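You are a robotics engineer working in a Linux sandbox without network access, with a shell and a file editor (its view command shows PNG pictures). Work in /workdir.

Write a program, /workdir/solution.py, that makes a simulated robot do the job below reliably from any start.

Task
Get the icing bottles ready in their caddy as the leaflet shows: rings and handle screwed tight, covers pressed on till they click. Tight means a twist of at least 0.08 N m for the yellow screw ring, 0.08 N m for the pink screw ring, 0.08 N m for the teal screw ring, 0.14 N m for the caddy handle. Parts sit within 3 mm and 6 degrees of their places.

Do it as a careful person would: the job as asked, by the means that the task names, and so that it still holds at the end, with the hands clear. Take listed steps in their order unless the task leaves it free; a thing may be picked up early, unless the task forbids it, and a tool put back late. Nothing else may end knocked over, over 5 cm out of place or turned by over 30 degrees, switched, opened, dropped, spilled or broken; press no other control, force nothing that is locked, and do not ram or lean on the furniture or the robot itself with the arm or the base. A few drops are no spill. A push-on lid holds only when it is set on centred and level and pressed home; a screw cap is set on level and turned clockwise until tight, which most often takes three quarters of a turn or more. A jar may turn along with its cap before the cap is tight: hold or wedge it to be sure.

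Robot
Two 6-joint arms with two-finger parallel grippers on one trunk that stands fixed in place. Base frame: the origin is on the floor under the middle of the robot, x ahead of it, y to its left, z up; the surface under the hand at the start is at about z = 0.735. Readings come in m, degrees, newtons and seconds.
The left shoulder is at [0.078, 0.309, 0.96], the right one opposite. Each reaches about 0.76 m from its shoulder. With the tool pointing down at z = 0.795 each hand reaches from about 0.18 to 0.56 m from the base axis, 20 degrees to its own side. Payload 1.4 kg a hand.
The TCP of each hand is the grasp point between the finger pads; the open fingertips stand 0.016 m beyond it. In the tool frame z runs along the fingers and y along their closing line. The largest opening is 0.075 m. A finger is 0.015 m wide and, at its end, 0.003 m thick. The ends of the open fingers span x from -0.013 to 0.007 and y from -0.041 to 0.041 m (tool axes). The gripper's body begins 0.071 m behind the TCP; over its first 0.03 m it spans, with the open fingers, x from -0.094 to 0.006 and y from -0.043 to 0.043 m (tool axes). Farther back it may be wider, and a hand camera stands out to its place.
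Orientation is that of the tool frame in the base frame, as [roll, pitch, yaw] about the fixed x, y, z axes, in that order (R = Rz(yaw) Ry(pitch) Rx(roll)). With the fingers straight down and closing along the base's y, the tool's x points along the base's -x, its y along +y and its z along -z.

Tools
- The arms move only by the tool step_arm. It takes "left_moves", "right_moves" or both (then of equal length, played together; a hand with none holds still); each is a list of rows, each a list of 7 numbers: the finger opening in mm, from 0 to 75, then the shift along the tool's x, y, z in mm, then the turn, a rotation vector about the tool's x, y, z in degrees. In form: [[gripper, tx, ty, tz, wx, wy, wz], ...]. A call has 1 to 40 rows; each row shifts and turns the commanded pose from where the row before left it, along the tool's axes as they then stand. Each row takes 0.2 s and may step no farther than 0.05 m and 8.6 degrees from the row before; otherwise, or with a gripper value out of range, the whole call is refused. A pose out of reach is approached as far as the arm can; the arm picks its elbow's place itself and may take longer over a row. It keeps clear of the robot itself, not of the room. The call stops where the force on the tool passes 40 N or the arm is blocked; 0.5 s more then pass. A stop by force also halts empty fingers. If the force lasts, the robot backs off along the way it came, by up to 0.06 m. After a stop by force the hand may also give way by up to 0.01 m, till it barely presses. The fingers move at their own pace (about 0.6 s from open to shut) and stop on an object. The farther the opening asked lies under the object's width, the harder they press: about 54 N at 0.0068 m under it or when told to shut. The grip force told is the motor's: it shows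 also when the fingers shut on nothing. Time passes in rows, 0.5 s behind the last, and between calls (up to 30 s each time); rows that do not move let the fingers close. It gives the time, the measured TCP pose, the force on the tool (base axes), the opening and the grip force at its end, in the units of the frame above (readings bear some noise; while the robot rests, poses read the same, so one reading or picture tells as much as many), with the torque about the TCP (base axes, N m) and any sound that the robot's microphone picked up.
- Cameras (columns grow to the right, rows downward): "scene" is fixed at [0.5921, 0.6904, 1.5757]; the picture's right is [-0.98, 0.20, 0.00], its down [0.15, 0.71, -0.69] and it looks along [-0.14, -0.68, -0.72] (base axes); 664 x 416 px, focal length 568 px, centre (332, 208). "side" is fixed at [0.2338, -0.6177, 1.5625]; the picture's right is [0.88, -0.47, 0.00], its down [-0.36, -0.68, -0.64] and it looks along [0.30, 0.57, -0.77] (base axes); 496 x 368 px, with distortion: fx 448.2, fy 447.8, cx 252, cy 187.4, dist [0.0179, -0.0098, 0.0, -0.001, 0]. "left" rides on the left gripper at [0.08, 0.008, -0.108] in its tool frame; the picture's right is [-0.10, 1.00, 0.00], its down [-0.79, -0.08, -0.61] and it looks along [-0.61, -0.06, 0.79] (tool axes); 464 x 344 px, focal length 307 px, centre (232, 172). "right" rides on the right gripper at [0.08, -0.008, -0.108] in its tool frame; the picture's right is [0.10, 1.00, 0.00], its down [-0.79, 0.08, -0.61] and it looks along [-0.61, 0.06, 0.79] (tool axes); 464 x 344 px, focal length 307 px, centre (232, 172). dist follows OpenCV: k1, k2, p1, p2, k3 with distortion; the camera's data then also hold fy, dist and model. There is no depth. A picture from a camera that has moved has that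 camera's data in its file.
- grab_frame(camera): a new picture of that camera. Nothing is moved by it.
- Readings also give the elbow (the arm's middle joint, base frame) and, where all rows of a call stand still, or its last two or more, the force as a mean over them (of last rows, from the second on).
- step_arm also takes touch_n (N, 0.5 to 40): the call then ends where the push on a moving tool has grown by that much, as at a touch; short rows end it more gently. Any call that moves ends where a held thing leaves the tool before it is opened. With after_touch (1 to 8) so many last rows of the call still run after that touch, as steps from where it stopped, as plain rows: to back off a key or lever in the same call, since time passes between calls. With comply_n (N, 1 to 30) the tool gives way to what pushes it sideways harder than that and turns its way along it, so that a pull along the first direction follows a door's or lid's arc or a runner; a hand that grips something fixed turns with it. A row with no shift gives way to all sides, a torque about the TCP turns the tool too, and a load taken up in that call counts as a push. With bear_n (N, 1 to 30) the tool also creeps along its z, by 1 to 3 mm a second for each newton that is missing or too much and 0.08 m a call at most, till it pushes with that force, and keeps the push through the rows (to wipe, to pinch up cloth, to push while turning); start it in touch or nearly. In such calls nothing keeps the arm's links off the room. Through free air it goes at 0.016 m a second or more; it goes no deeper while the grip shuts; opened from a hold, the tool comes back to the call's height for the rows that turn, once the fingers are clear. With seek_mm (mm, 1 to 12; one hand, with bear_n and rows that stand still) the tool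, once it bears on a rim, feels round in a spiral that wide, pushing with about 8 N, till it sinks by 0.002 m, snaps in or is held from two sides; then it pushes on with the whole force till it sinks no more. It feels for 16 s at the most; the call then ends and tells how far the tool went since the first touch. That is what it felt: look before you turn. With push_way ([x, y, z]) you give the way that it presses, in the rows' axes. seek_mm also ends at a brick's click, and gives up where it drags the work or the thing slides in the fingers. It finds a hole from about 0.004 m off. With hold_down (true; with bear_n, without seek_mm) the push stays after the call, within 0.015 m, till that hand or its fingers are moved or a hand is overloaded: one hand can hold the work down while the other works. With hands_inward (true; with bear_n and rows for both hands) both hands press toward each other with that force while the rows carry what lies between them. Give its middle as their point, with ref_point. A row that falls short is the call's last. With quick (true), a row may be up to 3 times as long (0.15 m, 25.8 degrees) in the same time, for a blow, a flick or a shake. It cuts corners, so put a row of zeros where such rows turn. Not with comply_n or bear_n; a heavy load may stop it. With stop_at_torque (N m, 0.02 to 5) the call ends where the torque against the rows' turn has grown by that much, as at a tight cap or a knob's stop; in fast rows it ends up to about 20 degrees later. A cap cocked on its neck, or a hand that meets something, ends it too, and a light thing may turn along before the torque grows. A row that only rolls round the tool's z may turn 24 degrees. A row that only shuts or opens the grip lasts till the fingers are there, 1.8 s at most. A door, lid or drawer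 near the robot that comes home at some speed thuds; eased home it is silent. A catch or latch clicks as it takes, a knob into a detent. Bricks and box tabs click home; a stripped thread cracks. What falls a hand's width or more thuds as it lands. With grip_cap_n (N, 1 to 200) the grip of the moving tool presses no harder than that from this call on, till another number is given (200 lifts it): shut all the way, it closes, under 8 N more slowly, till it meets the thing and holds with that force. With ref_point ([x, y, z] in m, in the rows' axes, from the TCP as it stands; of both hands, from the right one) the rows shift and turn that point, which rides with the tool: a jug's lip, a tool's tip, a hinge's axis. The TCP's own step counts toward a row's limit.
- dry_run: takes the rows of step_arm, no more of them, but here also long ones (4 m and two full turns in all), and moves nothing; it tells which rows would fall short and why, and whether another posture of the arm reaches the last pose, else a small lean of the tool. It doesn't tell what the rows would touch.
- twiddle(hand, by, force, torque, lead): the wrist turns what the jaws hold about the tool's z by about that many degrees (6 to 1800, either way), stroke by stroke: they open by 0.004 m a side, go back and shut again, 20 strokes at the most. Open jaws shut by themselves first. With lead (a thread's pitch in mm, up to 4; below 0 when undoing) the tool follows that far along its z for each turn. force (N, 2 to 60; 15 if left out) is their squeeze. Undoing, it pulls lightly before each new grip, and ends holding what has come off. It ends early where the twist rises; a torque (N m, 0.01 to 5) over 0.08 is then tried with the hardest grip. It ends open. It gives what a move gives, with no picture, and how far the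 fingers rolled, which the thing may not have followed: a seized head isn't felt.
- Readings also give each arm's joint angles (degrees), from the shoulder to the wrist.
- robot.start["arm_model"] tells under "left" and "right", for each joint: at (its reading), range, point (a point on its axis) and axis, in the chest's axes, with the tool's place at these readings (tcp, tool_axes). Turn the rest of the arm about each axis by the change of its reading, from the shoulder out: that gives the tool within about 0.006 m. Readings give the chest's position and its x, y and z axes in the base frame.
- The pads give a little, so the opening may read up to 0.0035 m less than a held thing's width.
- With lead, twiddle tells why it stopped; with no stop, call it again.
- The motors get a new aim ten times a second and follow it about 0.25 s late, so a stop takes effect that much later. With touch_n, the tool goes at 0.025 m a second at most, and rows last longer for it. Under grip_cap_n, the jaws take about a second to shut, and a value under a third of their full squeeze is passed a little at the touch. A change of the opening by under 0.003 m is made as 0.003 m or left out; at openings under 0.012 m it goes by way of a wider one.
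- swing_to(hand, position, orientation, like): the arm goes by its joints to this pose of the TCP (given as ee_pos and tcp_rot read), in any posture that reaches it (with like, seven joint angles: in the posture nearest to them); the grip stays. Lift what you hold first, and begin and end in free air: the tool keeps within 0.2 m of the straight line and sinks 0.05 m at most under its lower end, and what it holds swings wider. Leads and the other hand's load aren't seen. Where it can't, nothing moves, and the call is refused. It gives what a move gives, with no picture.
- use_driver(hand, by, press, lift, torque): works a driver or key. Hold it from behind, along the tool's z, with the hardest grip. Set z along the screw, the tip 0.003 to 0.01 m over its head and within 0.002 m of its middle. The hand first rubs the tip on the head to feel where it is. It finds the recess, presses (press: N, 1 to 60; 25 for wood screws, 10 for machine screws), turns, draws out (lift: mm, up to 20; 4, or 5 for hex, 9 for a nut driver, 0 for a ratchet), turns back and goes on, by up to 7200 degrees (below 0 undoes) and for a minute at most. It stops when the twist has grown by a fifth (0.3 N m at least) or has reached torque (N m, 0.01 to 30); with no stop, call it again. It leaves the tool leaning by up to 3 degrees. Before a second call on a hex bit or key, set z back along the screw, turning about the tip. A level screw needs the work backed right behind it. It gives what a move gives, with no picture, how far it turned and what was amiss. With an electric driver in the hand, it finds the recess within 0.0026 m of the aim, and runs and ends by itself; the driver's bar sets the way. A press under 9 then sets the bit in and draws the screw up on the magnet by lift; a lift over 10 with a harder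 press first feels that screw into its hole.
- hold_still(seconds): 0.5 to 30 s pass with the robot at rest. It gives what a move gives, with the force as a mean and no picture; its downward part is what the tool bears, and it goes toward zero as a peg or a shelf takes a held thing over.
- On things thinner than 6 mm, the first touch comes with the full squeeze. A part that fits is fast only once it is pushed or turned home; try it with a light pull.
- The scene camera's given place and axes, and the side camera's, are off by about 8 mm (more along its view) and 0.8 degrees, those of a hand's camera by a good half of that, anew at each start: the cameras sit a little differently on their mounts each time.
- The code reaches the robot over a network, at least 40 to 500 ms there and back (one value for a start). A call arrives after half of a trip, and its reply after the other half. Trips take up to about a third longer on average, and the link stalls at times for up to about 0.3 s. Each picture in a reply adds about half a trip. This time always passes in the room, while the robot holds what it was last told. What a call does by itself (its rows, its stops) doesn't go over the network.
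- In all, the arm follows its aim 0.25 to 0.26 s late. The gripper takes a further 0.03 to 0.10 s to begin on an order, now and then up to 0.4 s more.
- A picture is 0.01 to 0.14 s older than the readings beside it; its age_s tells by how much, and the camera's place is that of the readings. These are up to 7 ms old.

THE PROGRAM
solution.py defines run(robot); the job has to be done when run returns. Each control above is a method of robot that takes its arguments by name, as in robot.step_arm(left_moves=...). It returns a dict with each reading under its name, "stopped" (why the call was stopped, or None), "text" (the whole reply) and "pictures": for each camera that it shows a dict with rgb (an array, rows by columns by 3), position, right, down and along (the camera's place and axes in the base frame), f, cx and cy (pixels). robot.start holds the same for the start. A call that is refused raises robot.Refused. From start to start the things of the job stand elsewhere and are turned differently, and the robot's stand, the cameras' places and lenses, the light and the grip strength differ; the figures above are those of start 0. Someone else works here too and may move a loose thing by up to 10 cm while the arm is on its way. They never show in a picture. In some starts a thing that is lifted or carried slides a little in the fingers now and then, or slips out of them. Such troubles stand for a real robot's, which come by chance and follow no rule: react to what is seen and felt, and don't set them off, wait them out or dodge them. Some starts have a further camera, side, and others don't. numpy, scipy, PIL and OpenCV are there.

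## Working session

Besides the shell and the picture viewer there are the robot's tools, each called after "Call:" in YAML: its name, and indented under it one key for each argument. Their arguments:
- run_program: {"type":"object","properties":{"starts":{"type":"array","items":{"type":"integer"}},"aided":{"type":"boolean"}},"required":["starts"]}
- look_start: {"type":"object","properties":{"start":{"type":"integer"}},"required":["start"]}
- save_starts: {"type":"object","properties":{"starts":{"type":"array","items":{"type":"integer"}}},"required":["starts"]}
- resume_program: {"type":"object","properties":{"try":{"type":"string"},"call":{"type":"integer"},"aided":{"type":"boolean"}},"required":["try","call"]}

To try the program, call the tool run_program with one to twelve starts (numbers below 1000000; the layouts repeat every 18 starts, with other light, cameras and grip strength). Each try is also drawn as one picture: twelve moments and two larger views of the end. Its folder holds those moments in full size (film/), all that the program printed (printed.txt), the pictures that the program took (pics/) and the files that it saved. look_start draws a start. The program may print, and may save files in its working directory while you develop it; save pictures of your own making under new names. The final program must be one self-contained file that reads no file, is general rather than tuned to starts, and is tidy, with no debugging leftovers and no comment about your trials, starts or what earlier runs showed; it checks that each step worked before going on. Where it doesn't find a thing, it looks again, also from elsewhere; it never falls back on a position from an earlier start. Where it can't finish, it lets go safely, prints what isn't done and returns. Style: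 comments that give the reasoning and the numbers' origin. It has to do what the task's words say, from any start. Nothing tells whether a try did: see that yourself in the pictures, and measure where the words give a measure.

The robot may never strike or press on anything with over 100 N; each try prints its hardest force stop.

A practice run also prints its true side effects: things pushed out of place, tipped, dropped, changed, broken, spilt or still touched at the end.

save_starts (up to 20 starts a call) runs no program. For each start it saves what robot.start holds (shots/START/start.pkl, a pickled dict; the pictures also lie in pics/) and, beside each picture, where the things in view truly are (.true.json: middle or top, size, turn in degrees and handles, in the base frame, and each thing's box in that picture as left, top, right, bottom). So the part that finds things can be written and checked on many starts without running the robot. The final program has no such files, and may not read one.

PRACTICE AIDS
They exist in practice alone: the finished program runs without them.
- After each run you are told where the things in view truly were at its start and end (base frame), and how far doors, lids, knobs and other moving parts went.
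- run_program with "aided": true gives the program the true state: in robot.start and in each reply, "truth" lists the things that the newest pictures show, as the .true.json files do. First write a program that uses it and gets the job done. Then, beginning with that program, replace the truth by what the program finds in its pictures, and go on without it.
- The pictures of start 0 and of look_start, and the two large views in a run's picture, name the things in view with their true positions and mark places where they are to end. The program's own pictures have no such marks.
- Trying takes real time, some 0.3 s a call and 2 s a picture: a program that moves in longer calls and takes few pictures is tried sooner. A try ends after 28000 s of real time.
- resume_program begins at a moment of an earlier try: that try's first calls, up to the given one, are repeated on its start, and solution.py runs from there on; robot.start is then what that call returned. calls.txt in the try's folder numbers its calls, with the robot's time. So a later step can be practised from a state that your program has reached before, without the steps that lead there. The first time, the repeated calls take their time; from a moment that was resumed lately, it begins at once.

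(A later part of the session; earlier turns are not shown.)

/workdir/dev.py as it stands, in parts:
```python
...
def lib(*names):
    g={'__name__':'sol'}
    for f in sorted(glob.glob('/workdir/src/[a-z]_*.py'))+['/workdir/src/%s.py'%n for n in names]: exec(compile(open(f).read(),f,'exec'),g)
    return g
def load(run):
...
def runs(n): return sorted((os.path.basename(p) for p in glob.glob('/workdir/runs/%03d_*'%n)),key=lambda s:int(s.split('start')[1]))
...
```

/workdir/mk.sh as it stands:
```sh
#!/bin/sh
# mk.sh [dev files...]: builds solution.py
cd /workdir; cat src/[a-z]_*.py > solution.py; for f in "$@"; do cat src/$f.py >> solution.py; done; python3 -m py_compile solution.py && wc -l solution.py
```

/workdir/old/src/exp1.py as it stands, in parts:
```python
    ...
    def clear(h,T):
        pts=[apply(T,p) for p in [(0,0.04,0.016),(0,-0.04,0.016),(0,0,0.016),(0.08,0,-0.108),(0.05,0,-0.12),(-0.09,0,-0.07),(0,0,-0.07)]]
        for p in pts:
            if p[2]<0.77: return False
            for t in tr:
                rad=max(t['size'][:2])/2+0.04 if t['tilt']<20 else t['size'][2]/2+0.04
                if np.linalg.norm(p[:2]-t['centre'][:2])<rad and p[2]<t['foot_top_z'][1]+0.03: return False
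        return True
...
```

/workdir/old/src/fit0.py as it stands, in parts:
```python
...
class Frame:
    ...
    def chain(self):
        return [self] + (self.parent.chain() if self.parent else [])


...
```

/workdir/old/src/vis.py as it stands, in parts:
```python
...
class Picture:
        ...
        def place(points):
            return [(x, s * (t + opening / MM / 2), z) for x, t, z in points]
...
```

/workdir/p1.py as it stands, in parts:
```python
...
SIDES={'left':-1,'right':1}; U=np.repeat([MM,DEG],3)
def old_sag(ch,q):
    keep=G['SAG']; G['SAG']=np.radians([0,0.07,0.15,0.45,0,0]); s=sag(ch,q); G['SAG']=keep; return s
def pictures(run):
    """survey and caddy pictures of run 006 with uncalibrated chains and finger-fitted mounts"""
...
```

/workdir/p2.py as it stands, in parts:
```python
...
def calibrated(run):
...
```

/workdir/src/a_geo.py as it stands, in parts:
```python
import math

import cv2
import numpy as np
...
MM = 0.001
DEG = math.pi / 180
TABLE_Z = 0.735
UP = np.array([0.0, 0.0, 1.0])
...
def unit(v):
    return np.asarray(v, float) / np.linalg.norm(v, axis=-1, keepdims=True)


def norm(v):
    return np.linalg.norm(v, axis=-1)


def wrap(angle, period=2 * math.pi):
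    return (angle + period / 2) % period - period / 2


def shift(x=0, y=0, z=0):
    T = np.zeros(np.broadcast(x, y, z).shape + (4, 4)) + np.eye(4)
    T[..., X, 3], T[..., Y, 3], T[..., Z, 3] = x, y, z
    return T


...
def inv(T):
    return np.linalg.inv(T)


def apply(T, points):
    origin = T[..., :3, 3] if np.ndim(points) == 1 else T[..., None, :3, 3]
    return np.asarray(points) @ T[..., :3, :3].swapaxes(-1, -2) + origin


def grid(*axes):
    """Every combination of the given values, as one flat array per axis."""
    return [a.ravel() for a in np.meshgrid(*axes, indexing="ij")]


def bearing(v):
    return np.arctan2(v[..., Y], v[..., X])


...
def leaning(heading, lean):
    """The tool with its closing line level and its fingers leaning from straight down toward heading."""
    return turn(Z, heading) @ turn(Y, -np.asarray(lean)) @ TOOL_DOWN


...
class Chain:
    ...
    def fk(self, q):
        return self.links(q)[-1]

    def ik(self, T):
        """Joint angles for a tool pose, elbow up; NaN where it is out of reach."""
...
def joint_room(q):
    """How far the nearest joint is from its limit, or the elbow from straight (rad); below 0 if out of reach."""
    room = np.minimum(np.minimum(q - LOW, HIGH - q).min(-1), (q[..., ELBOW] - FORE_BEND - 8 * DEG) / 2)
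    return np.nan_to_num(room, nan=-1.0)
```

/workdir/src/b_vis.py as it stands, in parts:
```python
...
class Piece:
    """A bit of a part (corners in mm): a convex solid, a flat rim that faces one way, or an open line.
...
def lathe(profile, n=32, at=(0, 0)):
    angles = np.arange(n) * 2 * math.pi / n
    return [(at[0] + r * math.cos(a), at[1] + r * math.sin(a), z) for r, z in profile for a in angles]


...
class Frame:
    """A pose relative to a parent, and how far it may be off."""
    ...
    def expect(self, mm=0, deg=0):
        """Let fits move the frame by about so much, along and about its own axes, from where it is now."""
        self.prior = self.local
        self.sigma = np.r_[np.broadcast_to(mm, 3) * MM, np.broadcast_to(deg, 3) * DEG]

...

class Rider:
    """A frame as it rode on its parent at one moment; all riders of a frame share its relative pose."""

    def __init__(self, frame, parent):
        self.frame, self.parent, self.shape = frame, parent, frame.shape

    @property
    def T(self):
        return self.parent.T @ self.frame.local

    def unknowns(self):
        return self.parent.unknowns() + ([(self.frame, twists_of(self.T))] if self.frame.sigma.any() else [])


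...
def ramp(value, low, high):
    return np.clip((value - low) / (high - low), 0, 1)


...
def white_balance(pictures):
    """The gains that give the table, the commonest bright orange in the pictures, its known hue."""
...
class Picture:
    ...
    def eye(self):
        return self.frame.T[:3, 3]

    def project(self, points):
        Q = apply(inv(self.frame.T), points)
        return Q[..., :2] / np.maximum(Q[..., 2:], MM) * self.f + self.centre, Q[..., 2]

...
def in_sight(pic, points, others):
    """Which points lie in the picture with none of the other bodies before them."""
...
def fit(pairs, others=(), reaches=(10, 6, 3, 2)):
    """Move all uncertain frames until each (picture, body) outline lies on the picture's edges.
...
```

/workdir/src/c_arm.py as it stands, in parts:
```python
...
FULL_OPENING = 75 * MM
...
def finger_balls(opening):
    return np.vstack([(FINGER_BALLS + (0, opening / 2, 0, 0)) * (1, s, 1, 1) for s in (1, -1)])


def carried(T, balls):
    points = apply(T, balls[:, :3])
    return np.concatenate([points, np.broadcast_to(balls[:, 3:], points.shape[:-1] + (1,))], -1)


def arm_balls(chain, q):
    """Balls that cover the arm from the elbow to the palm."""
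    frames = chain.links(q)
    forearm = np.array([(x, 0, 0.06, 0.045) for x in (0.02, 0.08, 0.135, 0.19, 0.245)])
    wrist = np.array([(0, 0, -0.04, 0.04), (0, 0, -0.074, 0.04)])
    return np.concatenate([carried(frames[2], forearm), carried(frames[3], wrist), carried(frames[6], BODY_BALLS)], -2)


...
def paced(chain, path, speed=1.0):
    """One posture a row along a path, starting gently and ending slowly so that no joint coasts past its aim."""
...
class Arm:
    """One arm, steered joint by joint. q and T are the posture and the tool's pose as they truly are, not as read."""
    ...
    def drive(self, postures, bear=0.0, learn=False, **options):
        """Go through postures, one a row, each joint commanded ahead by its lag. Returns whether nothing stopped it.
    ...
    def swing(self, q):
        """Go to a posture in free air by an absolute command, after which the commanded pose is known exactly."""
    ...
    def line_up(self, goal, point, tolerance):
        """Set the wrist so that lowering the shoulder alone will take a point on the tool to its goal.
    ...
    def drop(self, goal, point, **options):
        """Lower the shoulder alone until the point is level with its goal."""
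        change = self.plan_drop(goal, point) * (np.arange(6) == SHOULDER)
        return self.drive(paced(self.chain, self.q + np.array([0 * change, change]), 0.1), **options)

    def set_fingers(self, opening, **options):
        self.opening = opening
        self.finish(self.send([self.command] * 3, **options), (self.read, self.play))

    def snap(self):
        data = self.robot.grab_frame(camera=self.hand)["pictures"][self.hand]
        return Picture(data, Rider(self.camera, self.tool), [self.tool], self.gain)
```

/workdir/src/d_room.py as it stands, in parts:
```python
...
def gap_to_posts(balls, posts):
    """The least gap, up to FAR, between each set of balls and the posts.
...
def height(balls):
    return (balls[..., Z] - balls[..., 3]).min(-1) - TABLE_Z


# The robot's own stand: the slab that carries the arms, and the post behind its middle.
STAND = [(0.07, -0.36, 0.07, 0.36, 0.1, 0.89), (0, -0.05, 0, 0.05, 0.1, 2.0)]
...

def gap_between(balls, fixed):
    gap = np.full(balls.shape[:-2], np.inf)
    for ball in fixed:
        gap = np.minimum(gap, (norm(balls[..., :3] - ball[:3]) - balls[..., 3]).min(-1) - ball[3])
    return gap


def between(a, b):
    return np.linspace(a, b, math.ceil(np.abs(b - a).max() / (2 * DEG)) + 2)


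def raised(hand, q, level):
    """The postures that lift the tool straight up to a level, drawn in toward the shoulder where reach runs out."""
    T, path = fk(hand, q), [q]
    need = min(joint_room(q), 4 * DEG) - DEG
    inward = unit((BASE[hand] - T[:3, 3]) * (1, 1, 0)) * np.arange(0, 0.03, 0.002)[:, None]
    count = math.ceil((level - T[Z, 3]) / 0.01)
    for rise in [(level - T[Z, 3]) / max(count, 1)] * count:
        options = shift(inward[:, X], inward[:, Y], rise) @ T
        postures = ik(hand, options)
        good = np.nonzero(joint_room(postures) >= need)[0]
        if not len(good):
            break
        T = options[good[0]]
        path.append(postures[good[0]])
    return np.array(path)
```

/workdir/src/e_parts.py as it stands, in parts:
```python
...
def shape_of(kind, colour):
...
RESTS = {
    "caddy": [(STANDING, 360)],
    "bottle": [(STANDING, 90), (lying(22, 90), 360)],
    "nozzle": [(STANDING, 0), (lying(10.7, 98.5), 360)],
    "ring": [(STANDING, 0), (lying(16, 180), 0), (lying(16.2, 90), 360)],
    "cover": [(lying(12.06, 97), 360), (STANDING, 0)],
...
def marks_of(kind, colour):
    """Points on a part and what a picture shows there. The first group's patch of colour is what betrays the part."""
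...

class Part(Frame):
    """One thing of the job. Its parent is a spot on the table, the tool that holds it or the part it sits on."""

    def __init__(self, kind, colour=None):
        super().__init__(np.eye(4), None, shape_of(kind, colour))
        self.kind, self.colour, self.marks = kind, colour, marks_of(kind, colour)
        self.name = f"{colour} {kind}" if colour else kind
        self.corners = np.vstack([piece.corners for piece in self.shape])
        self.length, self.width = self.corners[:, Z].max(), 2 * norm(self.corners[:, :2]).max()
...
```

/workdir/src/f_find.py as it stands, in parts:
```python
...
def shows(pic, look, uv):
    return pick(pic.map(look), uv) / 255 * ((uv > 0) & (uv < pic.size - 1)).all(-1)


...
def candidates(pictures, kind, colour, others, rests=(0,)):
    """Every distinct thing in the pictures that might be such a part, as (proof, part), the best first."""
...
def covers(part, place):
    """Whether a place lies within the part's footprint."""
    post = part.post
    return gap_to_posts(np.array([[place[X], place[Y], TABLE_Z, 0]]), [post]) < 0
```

```bash
cd /workdir && python3 - <<'EOF'
s=open('src/d_room.py').read()
head=s[:s.index("# The robot's own stand")]
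tail='''def gap_between(balls, fixed):
    gap = np.full(balls.shape[:-2], np.inf)
    for ball in fixed:
        gap = np.minimum(gap, (norm(balls[..., :3] - ball[:3]) - balls[..., 3]).min(-1) - ball[3])
    return gap


def bulk_of(arm, q=None):
    """Balls that cover an arm with its fingers and its load, as it stands or in given postures."""
    q = arm.q if q is None else q
    held = [carried(arm.load.local, arm.load.balls)] if arm.load else []
    return np.concatenate([arm_balls(arm.chain, q), carried(arm.chain.fk(q), np.vstack([finger_balls(arm.width)] + held))], -2)


def between(a, b):
    return np.linspace(a, b, math.ceil(np.abs(b - a).max() / (2 * DEG)) + 2)


def raised(chain, q, level):
    """The postures that lift the tool straight up to a level, drawn in toward the shoulder where reach runs out."""
    T, path = chain.fk(q), [q]
    need = min(joint_room(q), 3 * DEG) - DEG
    inward = unit((chain.base - T)[:3, 3] * (1, 1, 0)) * np.arange(0, 0.03, 0.001)[:, None]
    count = math.ceil((level - T[Z, 3]) / 0.01)
    for rise in [(level - T[Z, 3]) / max(count, 1)] * count:
        options = shift(inward[:, X], inward[:, Y], rise) @ T
        postures = chain.ik(options)
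        good = np.nonzero(joint_room(postures) >= need)[0]
        if not len(good):
            break
        T = options[good[0]]
        path.append(postures[good[0]])
    return np.array(path)


# The robot's own stand: the slab that carries the arms, and the post behind its middle.
STAND = [(0.07, -0.36, 0.07, 0.36, 0.1, 0.89), (0, -0.05, 0, 0.05, 0.1, 2.0)]
# Until the table has been looked over: anything up to 0.145 m tall may stand on it, the leaflets begin 0.7 m ahead,
# and there are taller things off to the right.
UNSEEN = [(0.5, -1, 0.5, 1, 0.4, 0.88), (0.95, -1, 0.95, 1, 0.25, 1.1), (0.2, -0.68, 0.6, -0.68, 0.2, 0.94)]


class Trouble(Exception):
    """A step didn't work out; it is tried anew from what a fresh look shows."""


class Room:
    """The arms and what stands round them."""

    def __init__(self, robot):
        self.arms = [Arm(robot, "left", -1), Arm(robot, "right", 1)]
        self.parts, self.fixtures, self.margin = [], UNSEEN, 45 * MM

    def other(self, arm):
        return self.arms[arm is self.arms[0]]

    def posts(self, but=()):
        but = list(but) + [arm.load for arm in self.arms]
        return STAND + self.fixtures + [post for part in self.parts if part not in but for post in part.posts]

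    def clearance(self, arm, q):
        balls = bulk_of(arm, q)
        return np.minimum(gap_to_posts(balls, self.posts()), height(balls))

    def home(self, arm):
        """A posture out of the other arm's way, high over the table's corner."""
        return arm.plain.ik(shift(0.27, -0.42 * arm.side, 1.02) @ leaning(-0.5 * arm.side, 0))

    def route(self, arm, goal):
        """Up, across and down, as low as is clear. Posts have no overhangs, so the way up from a clear pose is clear."""
        lowest = min(arm.T[Z, 3], arm.chain.fk(goal)[Z, 3])
        for level in lowest + np.arange(0, 0.4, 0.02):
            up, down = raised(arm.chain, arm.q, level), raised(arm.chain, goal, level)
            across = between(up[-1], down[-1])
            if self.clearance(arm, across).min() >= self.margin:
                return [leg for leg in (up, across, down[::-1]) if len(leg) > 1]
        raise Trouble(f"no clear way for the {arm.hand} arm")

    def travel(self, arm, goal, speed=1.0):
        legs, other = self.route(arm, goal), self.other(arm)
        if gap_between(bulk_of(arm, np.vstack(legs)), bulk_of(other)).min() < 0.03:
            self.follow(other, self.route(other, self.home(other)), 1.0)
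        self.follow(arm, legs, speed)

    def follow(self, arm, legs, speed):
        arm.more_lag[:], arm.tool.local = 0, np.eye(4)
        for leg in legs:
            if not arm.sure and self.clearance(arm, arm.q) >= self.margin:
                arm.swing(arm.read)
            if not arm.drive(paced(arm.chain, leg, speed)):
                raise Trouble(f"the {arm.hand} arm was stopped on its way: {arm.reply['stopped']}")

    def views(self, arm, target, row, distances):
        """Clear postures in which a point shows at a row of the hand's picture, with the camera's place in each."""
        heading, zenith, distance = grid(np.arange(0, 360, 10) * DEG, np.arange(-10, 86, 6) * DEG, distances)
        ray = arm.camera.local[:3, :3] @ unit([0, (row - 172) / 307, 1])
        T = leaning(heading, zenith - math.atan2(-ray[X], ray[Z]))
        eyes = target - apply(T, ray) * distance[:, None]
        T[:, :3, 3] = eyes - apply(T, arm.camera.local[:3, 3])
        q = arm.chain.ik(T)
        good = joint_room(q) > 5 * DEG
        good[good] = self.clearance(arm, q[good]) > self.margin
        return q[good], eyes[good]


'''
open('src/d_room.py','w').write(head+tail)
s=open('src/e_parts.py').read()
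a=s.index('class Part(Frame)')
s=s[:a]+'''# What each kind weighs (N), from how far it pulls the arm down.
WEIGHTS = {"bottle": 1.0, "handle": 0.8}


class Part(Frame):
    """One thing of the job. Its parent is a spot on the table, the tool that holds it or the part it sits on."""

    def __init__(self, kind, colour=None):
        super().__init__(np.eye(4), None, shape_of(kind, colour))
        self.kind, self.colour, self.marks = kind, colour, marks_of(kind, colour)
        self.name, self.weight, self.rest = f"{colour} {kind}" if colour else kind, WEIGHTS.get(kind, 0), None
        # Each solid piece as a cylinder about the axis: its lower end, upper end and radius.
        self.spans = np.array([(piece.corners[:, Z].min(), piece.corners[:, Z].max(), norm(piece.corners[:, :2]).max())
                               for piece in self.shape if piece.planes is not None])
        self.length, self.width = self.spans[:, 1].max(), 2 * self.spans[:, 2].max()
        self.balls = np.array([(0, 0, z, radius) for low, high, radius in self.spans
                               for z in np.linspace(low, high, 2 * math.ceil((high - low) / radius / 2) + 1)[1::2]])

    @property
    def middle(self):
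        return apply(self.T, UP * self.length / 2)

    @property
    def posts(self):
        T, posts = self.T, []
        for low, high, radius in self.spans:
            a, b = apply(T, UP * low), apply(T, UP * high)
            inset = (b - a) * min(0.5, radius / (high - low) / 2)
            posts.append((*(a + inset)[:2], *(b - inset)[:2], radius, max(a[Z], b[Z]) + radius * norm(T[:2, Z])))
        return posts

    def attach(self, parent, local, mm=0, deg=0):
        self.parent, self.local, self.rest, self.shape = parent, local, None, shape_of(self.kind, self.colour)
        self.expect(mm, deg)

    def lay(self, spot, rest, mm=4.0):
        """Let it rest at a spot on the table, where fits may slide it and, unless it is round, turn it."""
        local, period = RESTS[self.kind][rest]
        self.attach(Frame(spot, mm=(mm, mm, 0.3), deg=(0, 0, 2 * mm * (period > 0))), local)
        self.rest = rest
        if self.kind == "brush" and rest == 0:
            # The brush's stand hides its lowest 31 mm.
            self.shape.append(Piece(lathe([(18, -5), (18, 31)], 8), None))
        return self


'''
open('src/e_parts.py','w').write(s)
s=open('src/f_find.py').read()
s=s.replace('''    post = part.post
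    return gap_to_posts(np.array([[place[X], place[Y], TABLE_Z, 0]]), [post]) < 0
''','''    return gap_to_posts(np.array([[place[X], place[Y], TABLE_Z, 0]]), part.posts) < 0


''')
open('src/f_find.py','w').write(s)
EOF
sed -i 's/def old_sag(ch,q):/def sag(ch,q): return G["SAG"]*weight_torques(ch,q)\ndef old_sag(ch,q):/' p1.py
cat > p9.py <<'EOF'
from p2 import *
for run in runs(6)[int(sys.argv[1])::2]:
    L,ref,parts,info=calibrated(run); L,out=pictures(run); t0=time.time(); true=[p for p in parts if p.kind=='caddy'][0]
    found=[c for h in out for p in out[h][3] if p.tag=='survey' for c in candidates([p],'caddy',None,[])[:1]]
    found.sort(key=lambda e:-e[0]); caddy=found[0][1]
    line=[run[9:],' '.join('%.2f(%.0f,%.0f)'%(s,norm(p.T[:2,3]-true.T[:2,3])/MM,wrap(bearing(p.T[:3,0])-bearing(true.T[:3,0]))/DEG) for s,p in found[:4])]
    caddy.parent.expect((30,30,0.3),(0,0,8)); t1=time.time(); pairs=[]
    for h,(ch,cam,fp,pics) in out.items():
        ch.sigma=np.radians([.6,.5,.9,1.8,1.5,2.5]); pairs+=[(p,caddy) for p in pics if p.tag=='caddy']
    fit(pairs,reaches=(40,30,20,14,10,6))
    for h,(ch,cam,fp,pics) in out.items():
        cam.expect(2,0.4); pairs+=fp
        for p in pics: p.tool.expect(.7,.12)
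    sup=fit(pairs,reaches=(6,3,2))
    print(*line,'|',((caddy.T-true.T)[:3,3]/MM).round(1),[(np.abs(out[h][0].zero-ref[h][0].zero).max()/DEG).round(2) for h in out],'sup %.2f %.2f'%(np.mean([s.mean() for s in sup[:14]]),min(s.mean() for s in sup[:14])),'%.0f %.0f s'%(t1-t0,time.time()-t1))
EOF
(python3 p9.py 0 > tmp/a.txt 2>&1 & python3 p9.py 1 > tmp/b.txt 2>&1; wait); cat tmp/a.txt tmp/b.txt | sed 's/np.float64//g'
```

```text
0 0.48(14,0) 0.22(17,3) 0.16(28,116) 0.16(21,-50) | [-1.5  0.   0.2] [(0.37), (0.34)] sup 0.54 0.46 2 1 s
4 0.71(5,3) 0.62(4,2) 0.56(7,3) 0.45(16,4) | [-0.7 -1.1  0.1] [(0.29), (0.37)] sup 0.59 0.53 2 1 s
6 0.58(6,-0) 0.21(33,-148) 0.17(12,42) 0.11(270,-62) | [-0.3  0.7 -0.1] [(0.25), (0.27)] sup 0.49 0.40 2 1 s
11 0.58(1,-3) 0.45(14,-4) 0.24(27,160) 0.24(26,-6) | [-2.5  0.1  0.3] [(0.76), (0.47)] sup 0.55 0.41 2 1 s
14 0.62(5,-1) 0.60(2,-0) 0.31(14,167) 0.23(0,168) | [-0.6  0.6  0.2] [(0.54), (0.37)] sup 0.53 0.39 2 1 s
16 0.65(1,3) 0.48(11,3) 0.34(22,-1) 0.25(33,-60) | [-1.1  0.2  0.5] [(0.58), (0.23)] sup 0.56 0.44 2 1 s
2 0.66(3,1) 0.57(4,0) 0.52(8,0) 0.39(11,-0) | [-0.5  0.   0.2] [(0.21), (0.12)] sup 0.51 0.40 2 1 s
5 0.61(6,-4) 0.31(19,-160) 0.29(4,76) 0.09(256,-163) | [-0.7  1.2  0.4] [(0.13), (0.42)] sup 0.46 0.34 2 1 s
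9 0.40(23,-4) 0.35(8,-2) 0.26(15,161) 0.16(33,109) | [ 0.1 -0.1  0.2] [(0.08), (0.06)] sup 0.52 0.43 2 1 s
12 0.47(13,-5) 0.14(70,-122) 0.13(201,25) 0.10(197,-75) | [-0.7 -0.   0.6] [(0.37), (0.63)] sup 0.48 0.33 2 1 s
15 0.62(7,-0) 0.52(7,1) 0.33(6,-162) 0.21(25,59) | [-0.  -0.5  0.1] [(0.25), (0.14)] sup 0.47 0.39 2 1 s
17 0.53(12,-3) 0.46(8,0) 0.27(8,-164) 0.24(17,-177) | [-0.7  0.6  0. ] [(0.2), (0.48)] sup 0.52 0.40 2 1 s
```

```bash
cd /workdir && cat > src/g_survey.py <<'EOF'
# ---------------------------------------------------------------- getting to know the robot and the table

# How far the joints' zeros differ from their readings (deg), judged from fits at many starts of the robot.
JOINT_ERRORS = np.radians([0.6, 0.5, 0.9, 1.8, 1.5, 2.5])
KIT = ([("bottle", colour, 1) for colour in POCKETS] + [("brush", None, 1), ("handle", None, 1)]
       + [("ring", colour, 1) for colour in POCKETS] + [("cover", None, 3), ("nozzle", None, 3)])
# The least proof that counts as having found a part. Right finds mostly score twice this.
ENOUGH = {"caddy": 0.3, "bottle": 0.2, "brush": 0.17, "handle": 0.25, "ring": 0.33, "cover": 0.33, "nozzle": 0.3}
CELL = 4 * MM


def cells_in(low, high, spacing):
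    return np.column_stack(grid(np.arange(low[X], high[X], spacing), np.arange(low[Y], high[Y], spacing), TABLE_Z))


def in_order(arm, postures):
    """The postures, each time the one nearest to where the arm is."""
    postures = list(postures)
    while postures:
        yield postures.pop(int(np.argmin([np.abs(q - arm.q).max() for q in postures])))


def covering_views(room, cells, count, used=()):
    """For each arm, postures whose pictures together show the cells well, each from several places and none as in used."""
    x, y, z, heading, lean = grid(np.arange(0.2, 0.6, 0.05), np.arange(-0.5, 0.51, 0.06), (0.95, 0.99, 1.04),
                                  np.arange(-75, 76, 25) * DEG, np.arange(-40, 21, 15) * DEG)
    options, cameras = [], []
    for arm in room.arms:
        q = arm.chain.ik(shift(x, y, z) @ leaning(heading, lean))
        q = q[joint_room(q) > 5 * DEG]
        q = q[room.clearance(arm, q) > room.margin]
        options += [(arm, posture) for posture in q]
        cameras.append(arm.chain.fk(q) @ arm.camera.local)
    cameras = np.vstack(cameras)
    eyes, Q = cameras[:, :3, 3], apply(inv(cameras), cells)
    u, v = np.moveaxis(Q[..., :2] / np.maximum(Q[..., 2:], MM) * 307, -1, 0)
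    # Shut fingers hide a wedge that begins 40 pixels above the picture's middle.
    worth = (np.abs(u) < 210) & (np.abs(v) < 150) & (np.abs(u) > 0.66 * (v + 65))
    worth = worth * ramp(-norm(Q), -0.55, -0.3) * ramp((eyes[:, Z:] - TABLE_Z) / norm(Q), 0.4, 0.7)
    need, fresh, chosen = np.ones(len(cells)), np.ones(len(eyes)), []
    for eye in used:
        fresh *= 0.5 + 0.5 * ramp(norm(eyes - eye), 0.02, 0.08)
    for _ in range(count):
        best = (worth @ need ** 2 * fresh).argmax()
        need *= 1 - 0.5 * worth[best]
        fresh *= 0.4 + 0.6 * ramp(norm(eyes - eyes[best]), 0.02, 0.1)
        chosen.append(options[best])
    return {arm: [q for owner, q in chosen if owner is arm] for arm in room.arms}


def look_over(room, cells, count, used=(), finger_pictures=None):
    """Pictures that show the cells. With finger_pictures, a few with the fingers apart are added to that list."""
    pictures = []
    for arm, postures in covering_views(room, cells, count, used).items():
        openings = [] if finger_pictures is None else [60 * MM, 12 * MM, 28 * MM, 44 * MM, FULL_OPENING]
        for q in in_order(arm, postures):
            room.travel(arm, q)
            if openings:
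                arm.set_fingers(openings.pop())
                finger_pictures.append((arm.snap(), arm.tool))
            if arm.opening > 0:
                arm.set_fingers(0)
            pictures.append(arm.snap())
    return pictures


def look_round(room, arm, target):
    """Seven pictures of a place from postures that differ as much as they can in every joint."""
    q, eyes = room.views(arm, target, 100, np.arange(0.24, 0.45, 0.03))
    distance = norm(eyes - target)
    zenith = np.arccos((eyes - target)[:, Z] / distance)
    chosen = []
    for _ in range(7):
        novelty = np.min([np.abs(q - old).sum(1) for old in chosen], 0) if chosen else -2 * zenith
        chosen.append(q[(3 * distance - 0.7 * novelty + 4 * np.maximum(zenith - 55 * DEG, 0)).argmin()])
    pictures = []
    for posture in in_order(arm, chosen):
        room.travel(arm, posture)
        pictures.append(arm.snap())
    return pictures


def caddy_in(pictures):
    """The caddy as the one picture that shows it best has it, or None."""
    found = [entry for pic in pictures for entry in candidates([pic], "caddy", None, [])[:1]]
    score, caddy = max(found, key=lambda entry: entry[0], default=(0, None))
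    return caddy if score > ENOUGH["caddy"] else None


def adjust(room, pairs, others, reaches):
    """Fit the arms' and cameras' errors together with the parts' places."""
    for arm in room.arms:
        arm.chain.sigma = JOINT_ERRORS
        arm.camera.expect(2, 0.4)
    support = fit(pairs + room.finger_pairs, others, reaches)
    for arm in room.arms:
        arm.chain.sigma = np.zeros(6)
        arm.camera.expect()
    return support[:len(pairs)]


def calibrate(room, pictures):
    """Find the caddy, and from it how each arm's joints are off. Returns the caddy and its pictures."""
    for _ in range(3):
        caddy = caddy_in(pictures[::-1][:30])
        target = caddy.middle if caddy else np.array([0.5, 0, TABLE_Z])
        views = [pic for arm in room.arms for pic in look_round(room, arm, target)]
        caddy, pictures = caddy_in(views), pictures + views
        if caddy:
            caddy.parent.expect((30, 30, 0.3), (0, 0, 8))
            support = adjust(room, [(pic, caddy) for pic in views], (), (40, 30, 20, 14, 10, 6, 6, 3, 2))
            if np.median([s.mean() if len(s) else 0 for s in support]) > 0.3:
                caddy.parent.expect((4, 4, 0.3), (0, 0, 3))
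                return caddy, views
    raise Trouble("the caddy was not found")


def best_views(pictures, part, others, count):
    seen = [pic for pic in pictures if in_sight(pic, part.middle[None], pic.hiders + [p for p in others if p is not part])[0]]
    return sorted(seen, key=lambda pic: norm(pic.eye - part.middle))[:count]


def find_kit(pictures, caddy):
    """The parts that the pictures show, and the names of those they don't."""
    parts, missing = [caddy], []
    for kind, colour, count in KIT:
        # Things of another kit lie farther off, so of two likely finds the one nearer to the caddy is preferred.
        found = [(score - max(0, norm(part.middle - caddy.middle) - 0.42), part)
                 for score, part in candidates(pictures, kind, colour, parts)]
        found = [part for score, part in sorted(found, key=lambda entry: -entry[0]) if score > ENOUGH[kind]][:count]
        parts += found
        missing += [Part(kind, colour).name] * (count - len(found))
    return parts, missing


def map_table(room, pictures):
    """Note where the table is free, and put posts where something stands that is no part of the job."""
    cells = cells_in(*WORK_AREA, CELL)
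    shape = len(set(cells[:, X])), len(set(cells[:, Y]))
    bare = np.zeros(len(cells))
    for pic in pictures:
        uv, depth = pic.project(cells)
        bare = np.maximum(bare, shows(pic, "table", uv[None])[0] * (depth > 0.1) * (depth < 0.7))
    posts = [post for part in room.parts if part.kind != "brush" for post in part.posts]
    under_parts = gap_to_posts(np.column_stack([cells, 0 * bare])[:, None], posts) < 10 * MM
    free = cv2.morphologyEx(((bare > 0.6) | under_parts).reshape(shape).astype(np.uint8), cv2.MORPH_CLOSE, np.ones((3, 3)))
    _, labels, stats, _ = cv2.connectedComponentsWithStats(cv2.morphologyEx(free, cv2.MORPH_OPEN, np.ones((5, 5))))
    free = (labels == 1 + stats[1:, 4].argmax()).astype(np.uint8)
    table = cv2.fillConvexPoly(0 * free, cv2.convexHull(cv2.findNonZero(free)), 1)
    clutter = cv2.erode(table, np.ones((9, 9)), borderValue=0) * (1 - free)
    room.free_table = CELL * cv2.distanceTransform(np.pad(free, 1), cv2.DIST_L2, 5)[1:-1, 1:-1]
    # Clutter is covered by discs as high as the brush's stand, the tallest of it near the parts.
    room.fixtures, left = [], clutter > 0
    depth = cv2.distanceTransform(clutter, cv2.DIST_L2, 5)
    rows, columns = np.indices(shape)
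    while left.any() and len(room.fixtures) < 60:
        i, j = np.unravel_index((depth * left).argmax(), shape)
        radius = depth[i, j] + 1.5
        left &= np.hypot(rows - i, columns - j) > radius
        room.fixtures.append((*np.tile(WORK_AREA[0] + CELL * np.array([i, j]), 2), radius * CELL, TABLE_Z + 0.04))


def survey(room):
    """Calibrate, find every part and map the table."""
    for arm in room.arms:
        arm.swing(arm.read)
    cells, room.finger_pairs = cells_in((0.2, -0.5), (0.79, 0.51), 0.03), []
    pictures = look_over(room, cells, 18, finger_pictures=room.finger_pairs)
    for arm in room.arms:
        own = [pic for pic in pictures if pic.frame.frame is arm.camera]
        arm.gain = white_balance(own)
        for pic in own:
            pic.gain = np.float32(arm.gain)
    fit(room.finger_pairs, reaches=(30, 20, 12, 8, 5, 3, 2))
    caddy, views = calibrate(room, pictures)
    pictures += views
    for attempt in range(3):
        if attempt:
            pictures += look_over(room, cells, 10, [pic.eye for pic in pictures])
        with held_fast(pic.frame.parent for pic in pictures):
            room.parts, missing = find_kit(pictures, caddy)
        if not missing:
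            break
    pairs = [(pic, part) for part in room.parts for pic in best_views(pictures, part, room.parts, 14 if part is caddy else 5)]
    adjust(room, pairs, room.parts, (4, 3, 2))
    map_table(room, pictures)
    room.margin = 25 * MM
    return missing


EOF
python3 - <<'EOF'
s=open('/workdir/src/b_vis.py').read()
s=s.replace('''class Rider:''','''@contextmanager
def held_fast(frames):
    """Keep fits from moving these frames for a while."""
    saved = [(frame, frame.sigma) for frame in frames]
    for frame, _ in saved:
        frame.sigma = np.zeros(6)
    try:
        yield
    finally:
        for frame, sigma in saved:
            frame.sigma = sigma


class Rider:''')
open('/workdir/src/b_vis.py','w').write(s)
s=open('/workdir/src/a_geo.py').read()
s=s.replace('import math\n','import math\nfrom contextlib import contextmanager\n',1)
open('/workdir/src/a_geo.py','w').write(s)
s=open('/workdir/src/d_room.py').read()
s=s.replace('''        self.parts, self.fixtures, self.margin = [], UNSEEN, 45 * MM
''','''        self.parts, self.fixtures, self.free_table, self.margin = [], None, None, 45 * MM
''').replace('''        but = list(but) + [arm.load for arm in self.arms]
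        return STAND + self.fixtures + [post for part in self.parts if part not in but for post in part.posts]
''','''        if self.fixtures is None:
            return STAND + UNSEEN
        but = list(but) + [arm.load for arm in self.arms]
        # The heights of things well beyond the parts aren't known, so the arms keep out of there.
        places = np.array([part.middle for part in self.parts])
        far, right = max(0.7, places[:, X].max() + 0.035) + 0.25, min(-0.5, places[:, Y].min() - 0.14) - 0.2
        walls = [(far, -1, far, 1, 0.25, 1.1), (0.2, right, 0.6, right, 0.2, 0.94)]
        return STAND + walls + self.fixtures + [post for part in self.parts if part not in but for post in part.posts]
''')
open('/workdir/src/d_room.py','w').write(s)
EOF
cat > src/spy.py <<'EOF'
import pickle as _pk, traceback as _tb, time as _time, os as _os, sys as _sys, types as _ty
class Spy:
    """development only: logs every call"""
    def __init__(s,robot):
        s._r=robot; s.start=robot.start; s.Refused=robot.Refused; s._f=open('log.pkl','wb'); s.n=0; s.last=robot.start; s.truth=robot.start.get('truth'); s._put('start',{},robot.start)
    def _put(s,name,k,r):
        r=dict(r); r['cpu']=_time.process_time(); r['n']=s.n
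        if 'time_s' in r: s.last=r
        if r.get('truth') and name=='grab_frame': s.truth=r['truth']
        if 'pictures' in r: r['pictures']={c:{a:b for a,b in d.items() if a!='rgb'} for c,d in r['pictures'].items()}
        _pk.dump((name,k,r),s._f); s._f.flush()
    def note(s,tag,data=None): _pk.dump(('note',tag,data),s._f)
    def __getattr__(s,name):
        f=getattr(s._r,name)
        def call(**k):
            try: r=f(**k)
            except s.Refused as e:
                _pk.dump(('refused',name,(k,str(e))),s._f); raise
            s.n+=1; s._put(name,k,r); return r
        return call
class _P(_pk.Pickler):
    def persistent_id(s,o):
        if isinstance(o,type) and globals().get(o.__name__) is o: return o.__name__
        if type(o).__name__ in('Spy','Fake','Replay'): return 'robot'
    def reducer_override(s,o):
        if type(o).__name__=='Picture': return (_blank,(type(o),),dict(o.__dict__,maps={}))
        if globals().get(type(o).__name__) is type(o): return (_blank,(type(o),),o.__dict__)
        return NotImplemented
import copyreg as _cr
def _blank(c): return object.__new__(c)
class _P(_P):
    def persistent_id(s,o): return '_blank' if o is _blank else super().persistent_id(o)
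def dump(o,f): _P(open(f,'wb')).dump(o)
def undump(f,robot=None):
    class U(_pk.Unpickler):
        def persistent_load(s,p): return robot if p=='robot' else globals()[p]
    return U(open(f,'rb')).load()
_log=[None]
def say(*a):
    if _log[0] is None: _log[0]=open('say.txt','w')
    print(*a,file=_log[0],flush=True)
EOF
cat > src/exp5.py <<'EOF'
def main(robot):
    room=Room(robot); keep=[]; mt=map_table
    def spy_map(room,pictures): keep.extend(pictures); mt(room,pictures)
    globals()['map_table']=spy_map
    missing=survey(room)
    print('missing',missing,'t %.0f cpu %.0f'%(robot.last['time_s'],_time.process_time()),robot.n,len(keep),len(room.fixtures))
    dump((room,keep),'survey.pkl')
def run(robot):
    try: main(Spy(robot))
    except Exception: _tb.print_exc()
EOF
cat > fake.py <<'EOF'
"""a crude stand-in for the robot, to catch coding errors"""
from dev import *
class Fake:
    class Refused(Exception): pass
    def __init__(s,G,start,room=None):
        s.G=G; s.start=pickle.load(open(f'/workdir/shots/{start}/start.pkl','rb'))
        s.r=dict(s.start); s.r.update(stopped=None,text=''); s.cmd={}; s.t=0; s.n=0; s.ch={'left':G['Chain'](-1),'right':G['Chain'](1)}; s.last=s.r
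        for h in s.ch:
            T=G['shift'](*s.r[h+'_ee_pos']); T[:3,:3]=G['Rotation'].from_euler('xyz',s.r[h+'_tcp_rot'],degrees=True).as_matrix(); s.cmd[h]=T
        s.q={h:s.ch[h].ik(T) for h,T in s.cmd.items()}
    def adopt(s,room):
        for a in room.arms: s.cmd[a.hand]=a.command; s.q[a.hand]=a.read; s.upd(a.hand); a.robot=s; s.r[a.hand+'_width']=a.width
    def note(s,*a): pass
    def upd(s,h):
        G=s.G; t=G['weight_torques'](s.ch[h],s.q[h]); c=s.ch[h].ik(s.cmd[h])-G['BAND_MIDDLE'][0]-G['BAND_MIDDLE'][1]*t; assert np.isfinite(c).all(); B=(G['BAND'][0]+G['BAND'][1]*np.abs(t))*1.08
        s.q[h]=np.clip(s.q[h],c-B,c+B); T=s.ch[h].fk(s.q[h]); s.r[h+'_ee_pos']=T[:3,3]; s.r[h+'_tcp_rot']=G['Rotation'].from_matrix(T[:3,:3]).as_euler('xyz',degrees=True)
    def step_arm(s,**k):
        s.n+=1
        for h in s.cmd:
            for row in k.get(h+'_moves',[]):
                row=np.array(row); assert np.linalg.norm(row[1:4])<=50 and np.linalg.norm(row[4:])<=8.6,row
                s.cmd[h]=s.cmd[h]@s.G['nudge'](np.r_[row[1:4]/1000,np.radians(row[4:])]); s.upd(h); s.r[h+'_width']=row[0]/1000; s.t+=0.2
        s.t+=0.7; s.r['time_s']=s.t; return dict(s.r)
    def swing_to(s,hand,position,orientation,like=None):
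        T=s.G['shift'](*position); T[:3,:3]=s.G['Rotation'].from_euler('xyz',orientation,degrees=True).as_matrix(); s.cmd[hand]=T; s.upd(hand); return dict(s.r)
    def grab_frame(s,camera): return dict(s.start)
if __name__=='__main__':
    G=lib('spy'); import time; globals().update({k:v for k,v in G.items() if not k.startswith('__')})
    t=time.time(); f=Fake(G,0); room=Room(f)
    for a in room.arms: a.swing(a.read)
    cells=cells_in((0.2, -0.5), (0.79, 0.51), 0.03); fp=[]
    pics=look_over(room,cells,18,finger_pictures=fp); print(f.n,f.t,time.time()-t,len(fp))
    n=sum((in_sight(p,cells,p.hiders)&(norm(cells-p.eye)<0.48)&((p.eye[2]-TABLE_Z)/norm(cells-p.eye)>0.55)).astype(int) for p in pics)
    for r in n.reshape(20,-1)[::-1]: print(''.join(str(min(k,9)) for k in r[::-1]))
    for a in room.arms: look_round(room,a,np.array([0.5,0.03,0.75]))
    print(f.n,f.t,time.time()-t)
    a=room.arms[1]; room.margin=0.0; room.travel(a,a.chain.ik(shift(0.5,0,0.95)@leaning(0.6,0.6))); Gl=shift(0.002,0.001,-0.005)@a.T; pt=np.array([0,0,0.02]); n=f.n
    print(a.line_up(Gl,pt,0.3*MM),f.n-n,a.drop(Gl,pt),(apply(Gl,pt)-apply(a.T,pt))/MM)
EOF
python3 fake.py
```

```text
46 105.80000000000075 0.8680980205535889 10
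0111111111111211222112112222222221
1111212222211343322232223332222221
1122223222334344322333323333222221
2222233334344544433444332454333222
2222344555555555344556543455443332
1224444555566555454555554444444433
2333334344566665455445565333443332
3333344454445553544334444433344332
2333343565545543544344435443334423
2333434564445543244344434344333333
2333344333444543343454333334433343
2333444334455633332455443433433333
2334564333455433322245443444454432
2334444443454233323343333444454433
2244444554544345433343433245555332
2244444457543345444445454444344332
3344455554554445444545654433344442
2344455554454345444544544434344432
2233345554324332343332444333333332
1122444433222332222322332222333332
63 170.29999999999896 1.2853577136993408
True 2 True [-0.029 -0.332 -1.423]
```

```bash
cd /workdir && ./mk.sh spy exp5
```

```text
1334 solution.py
```

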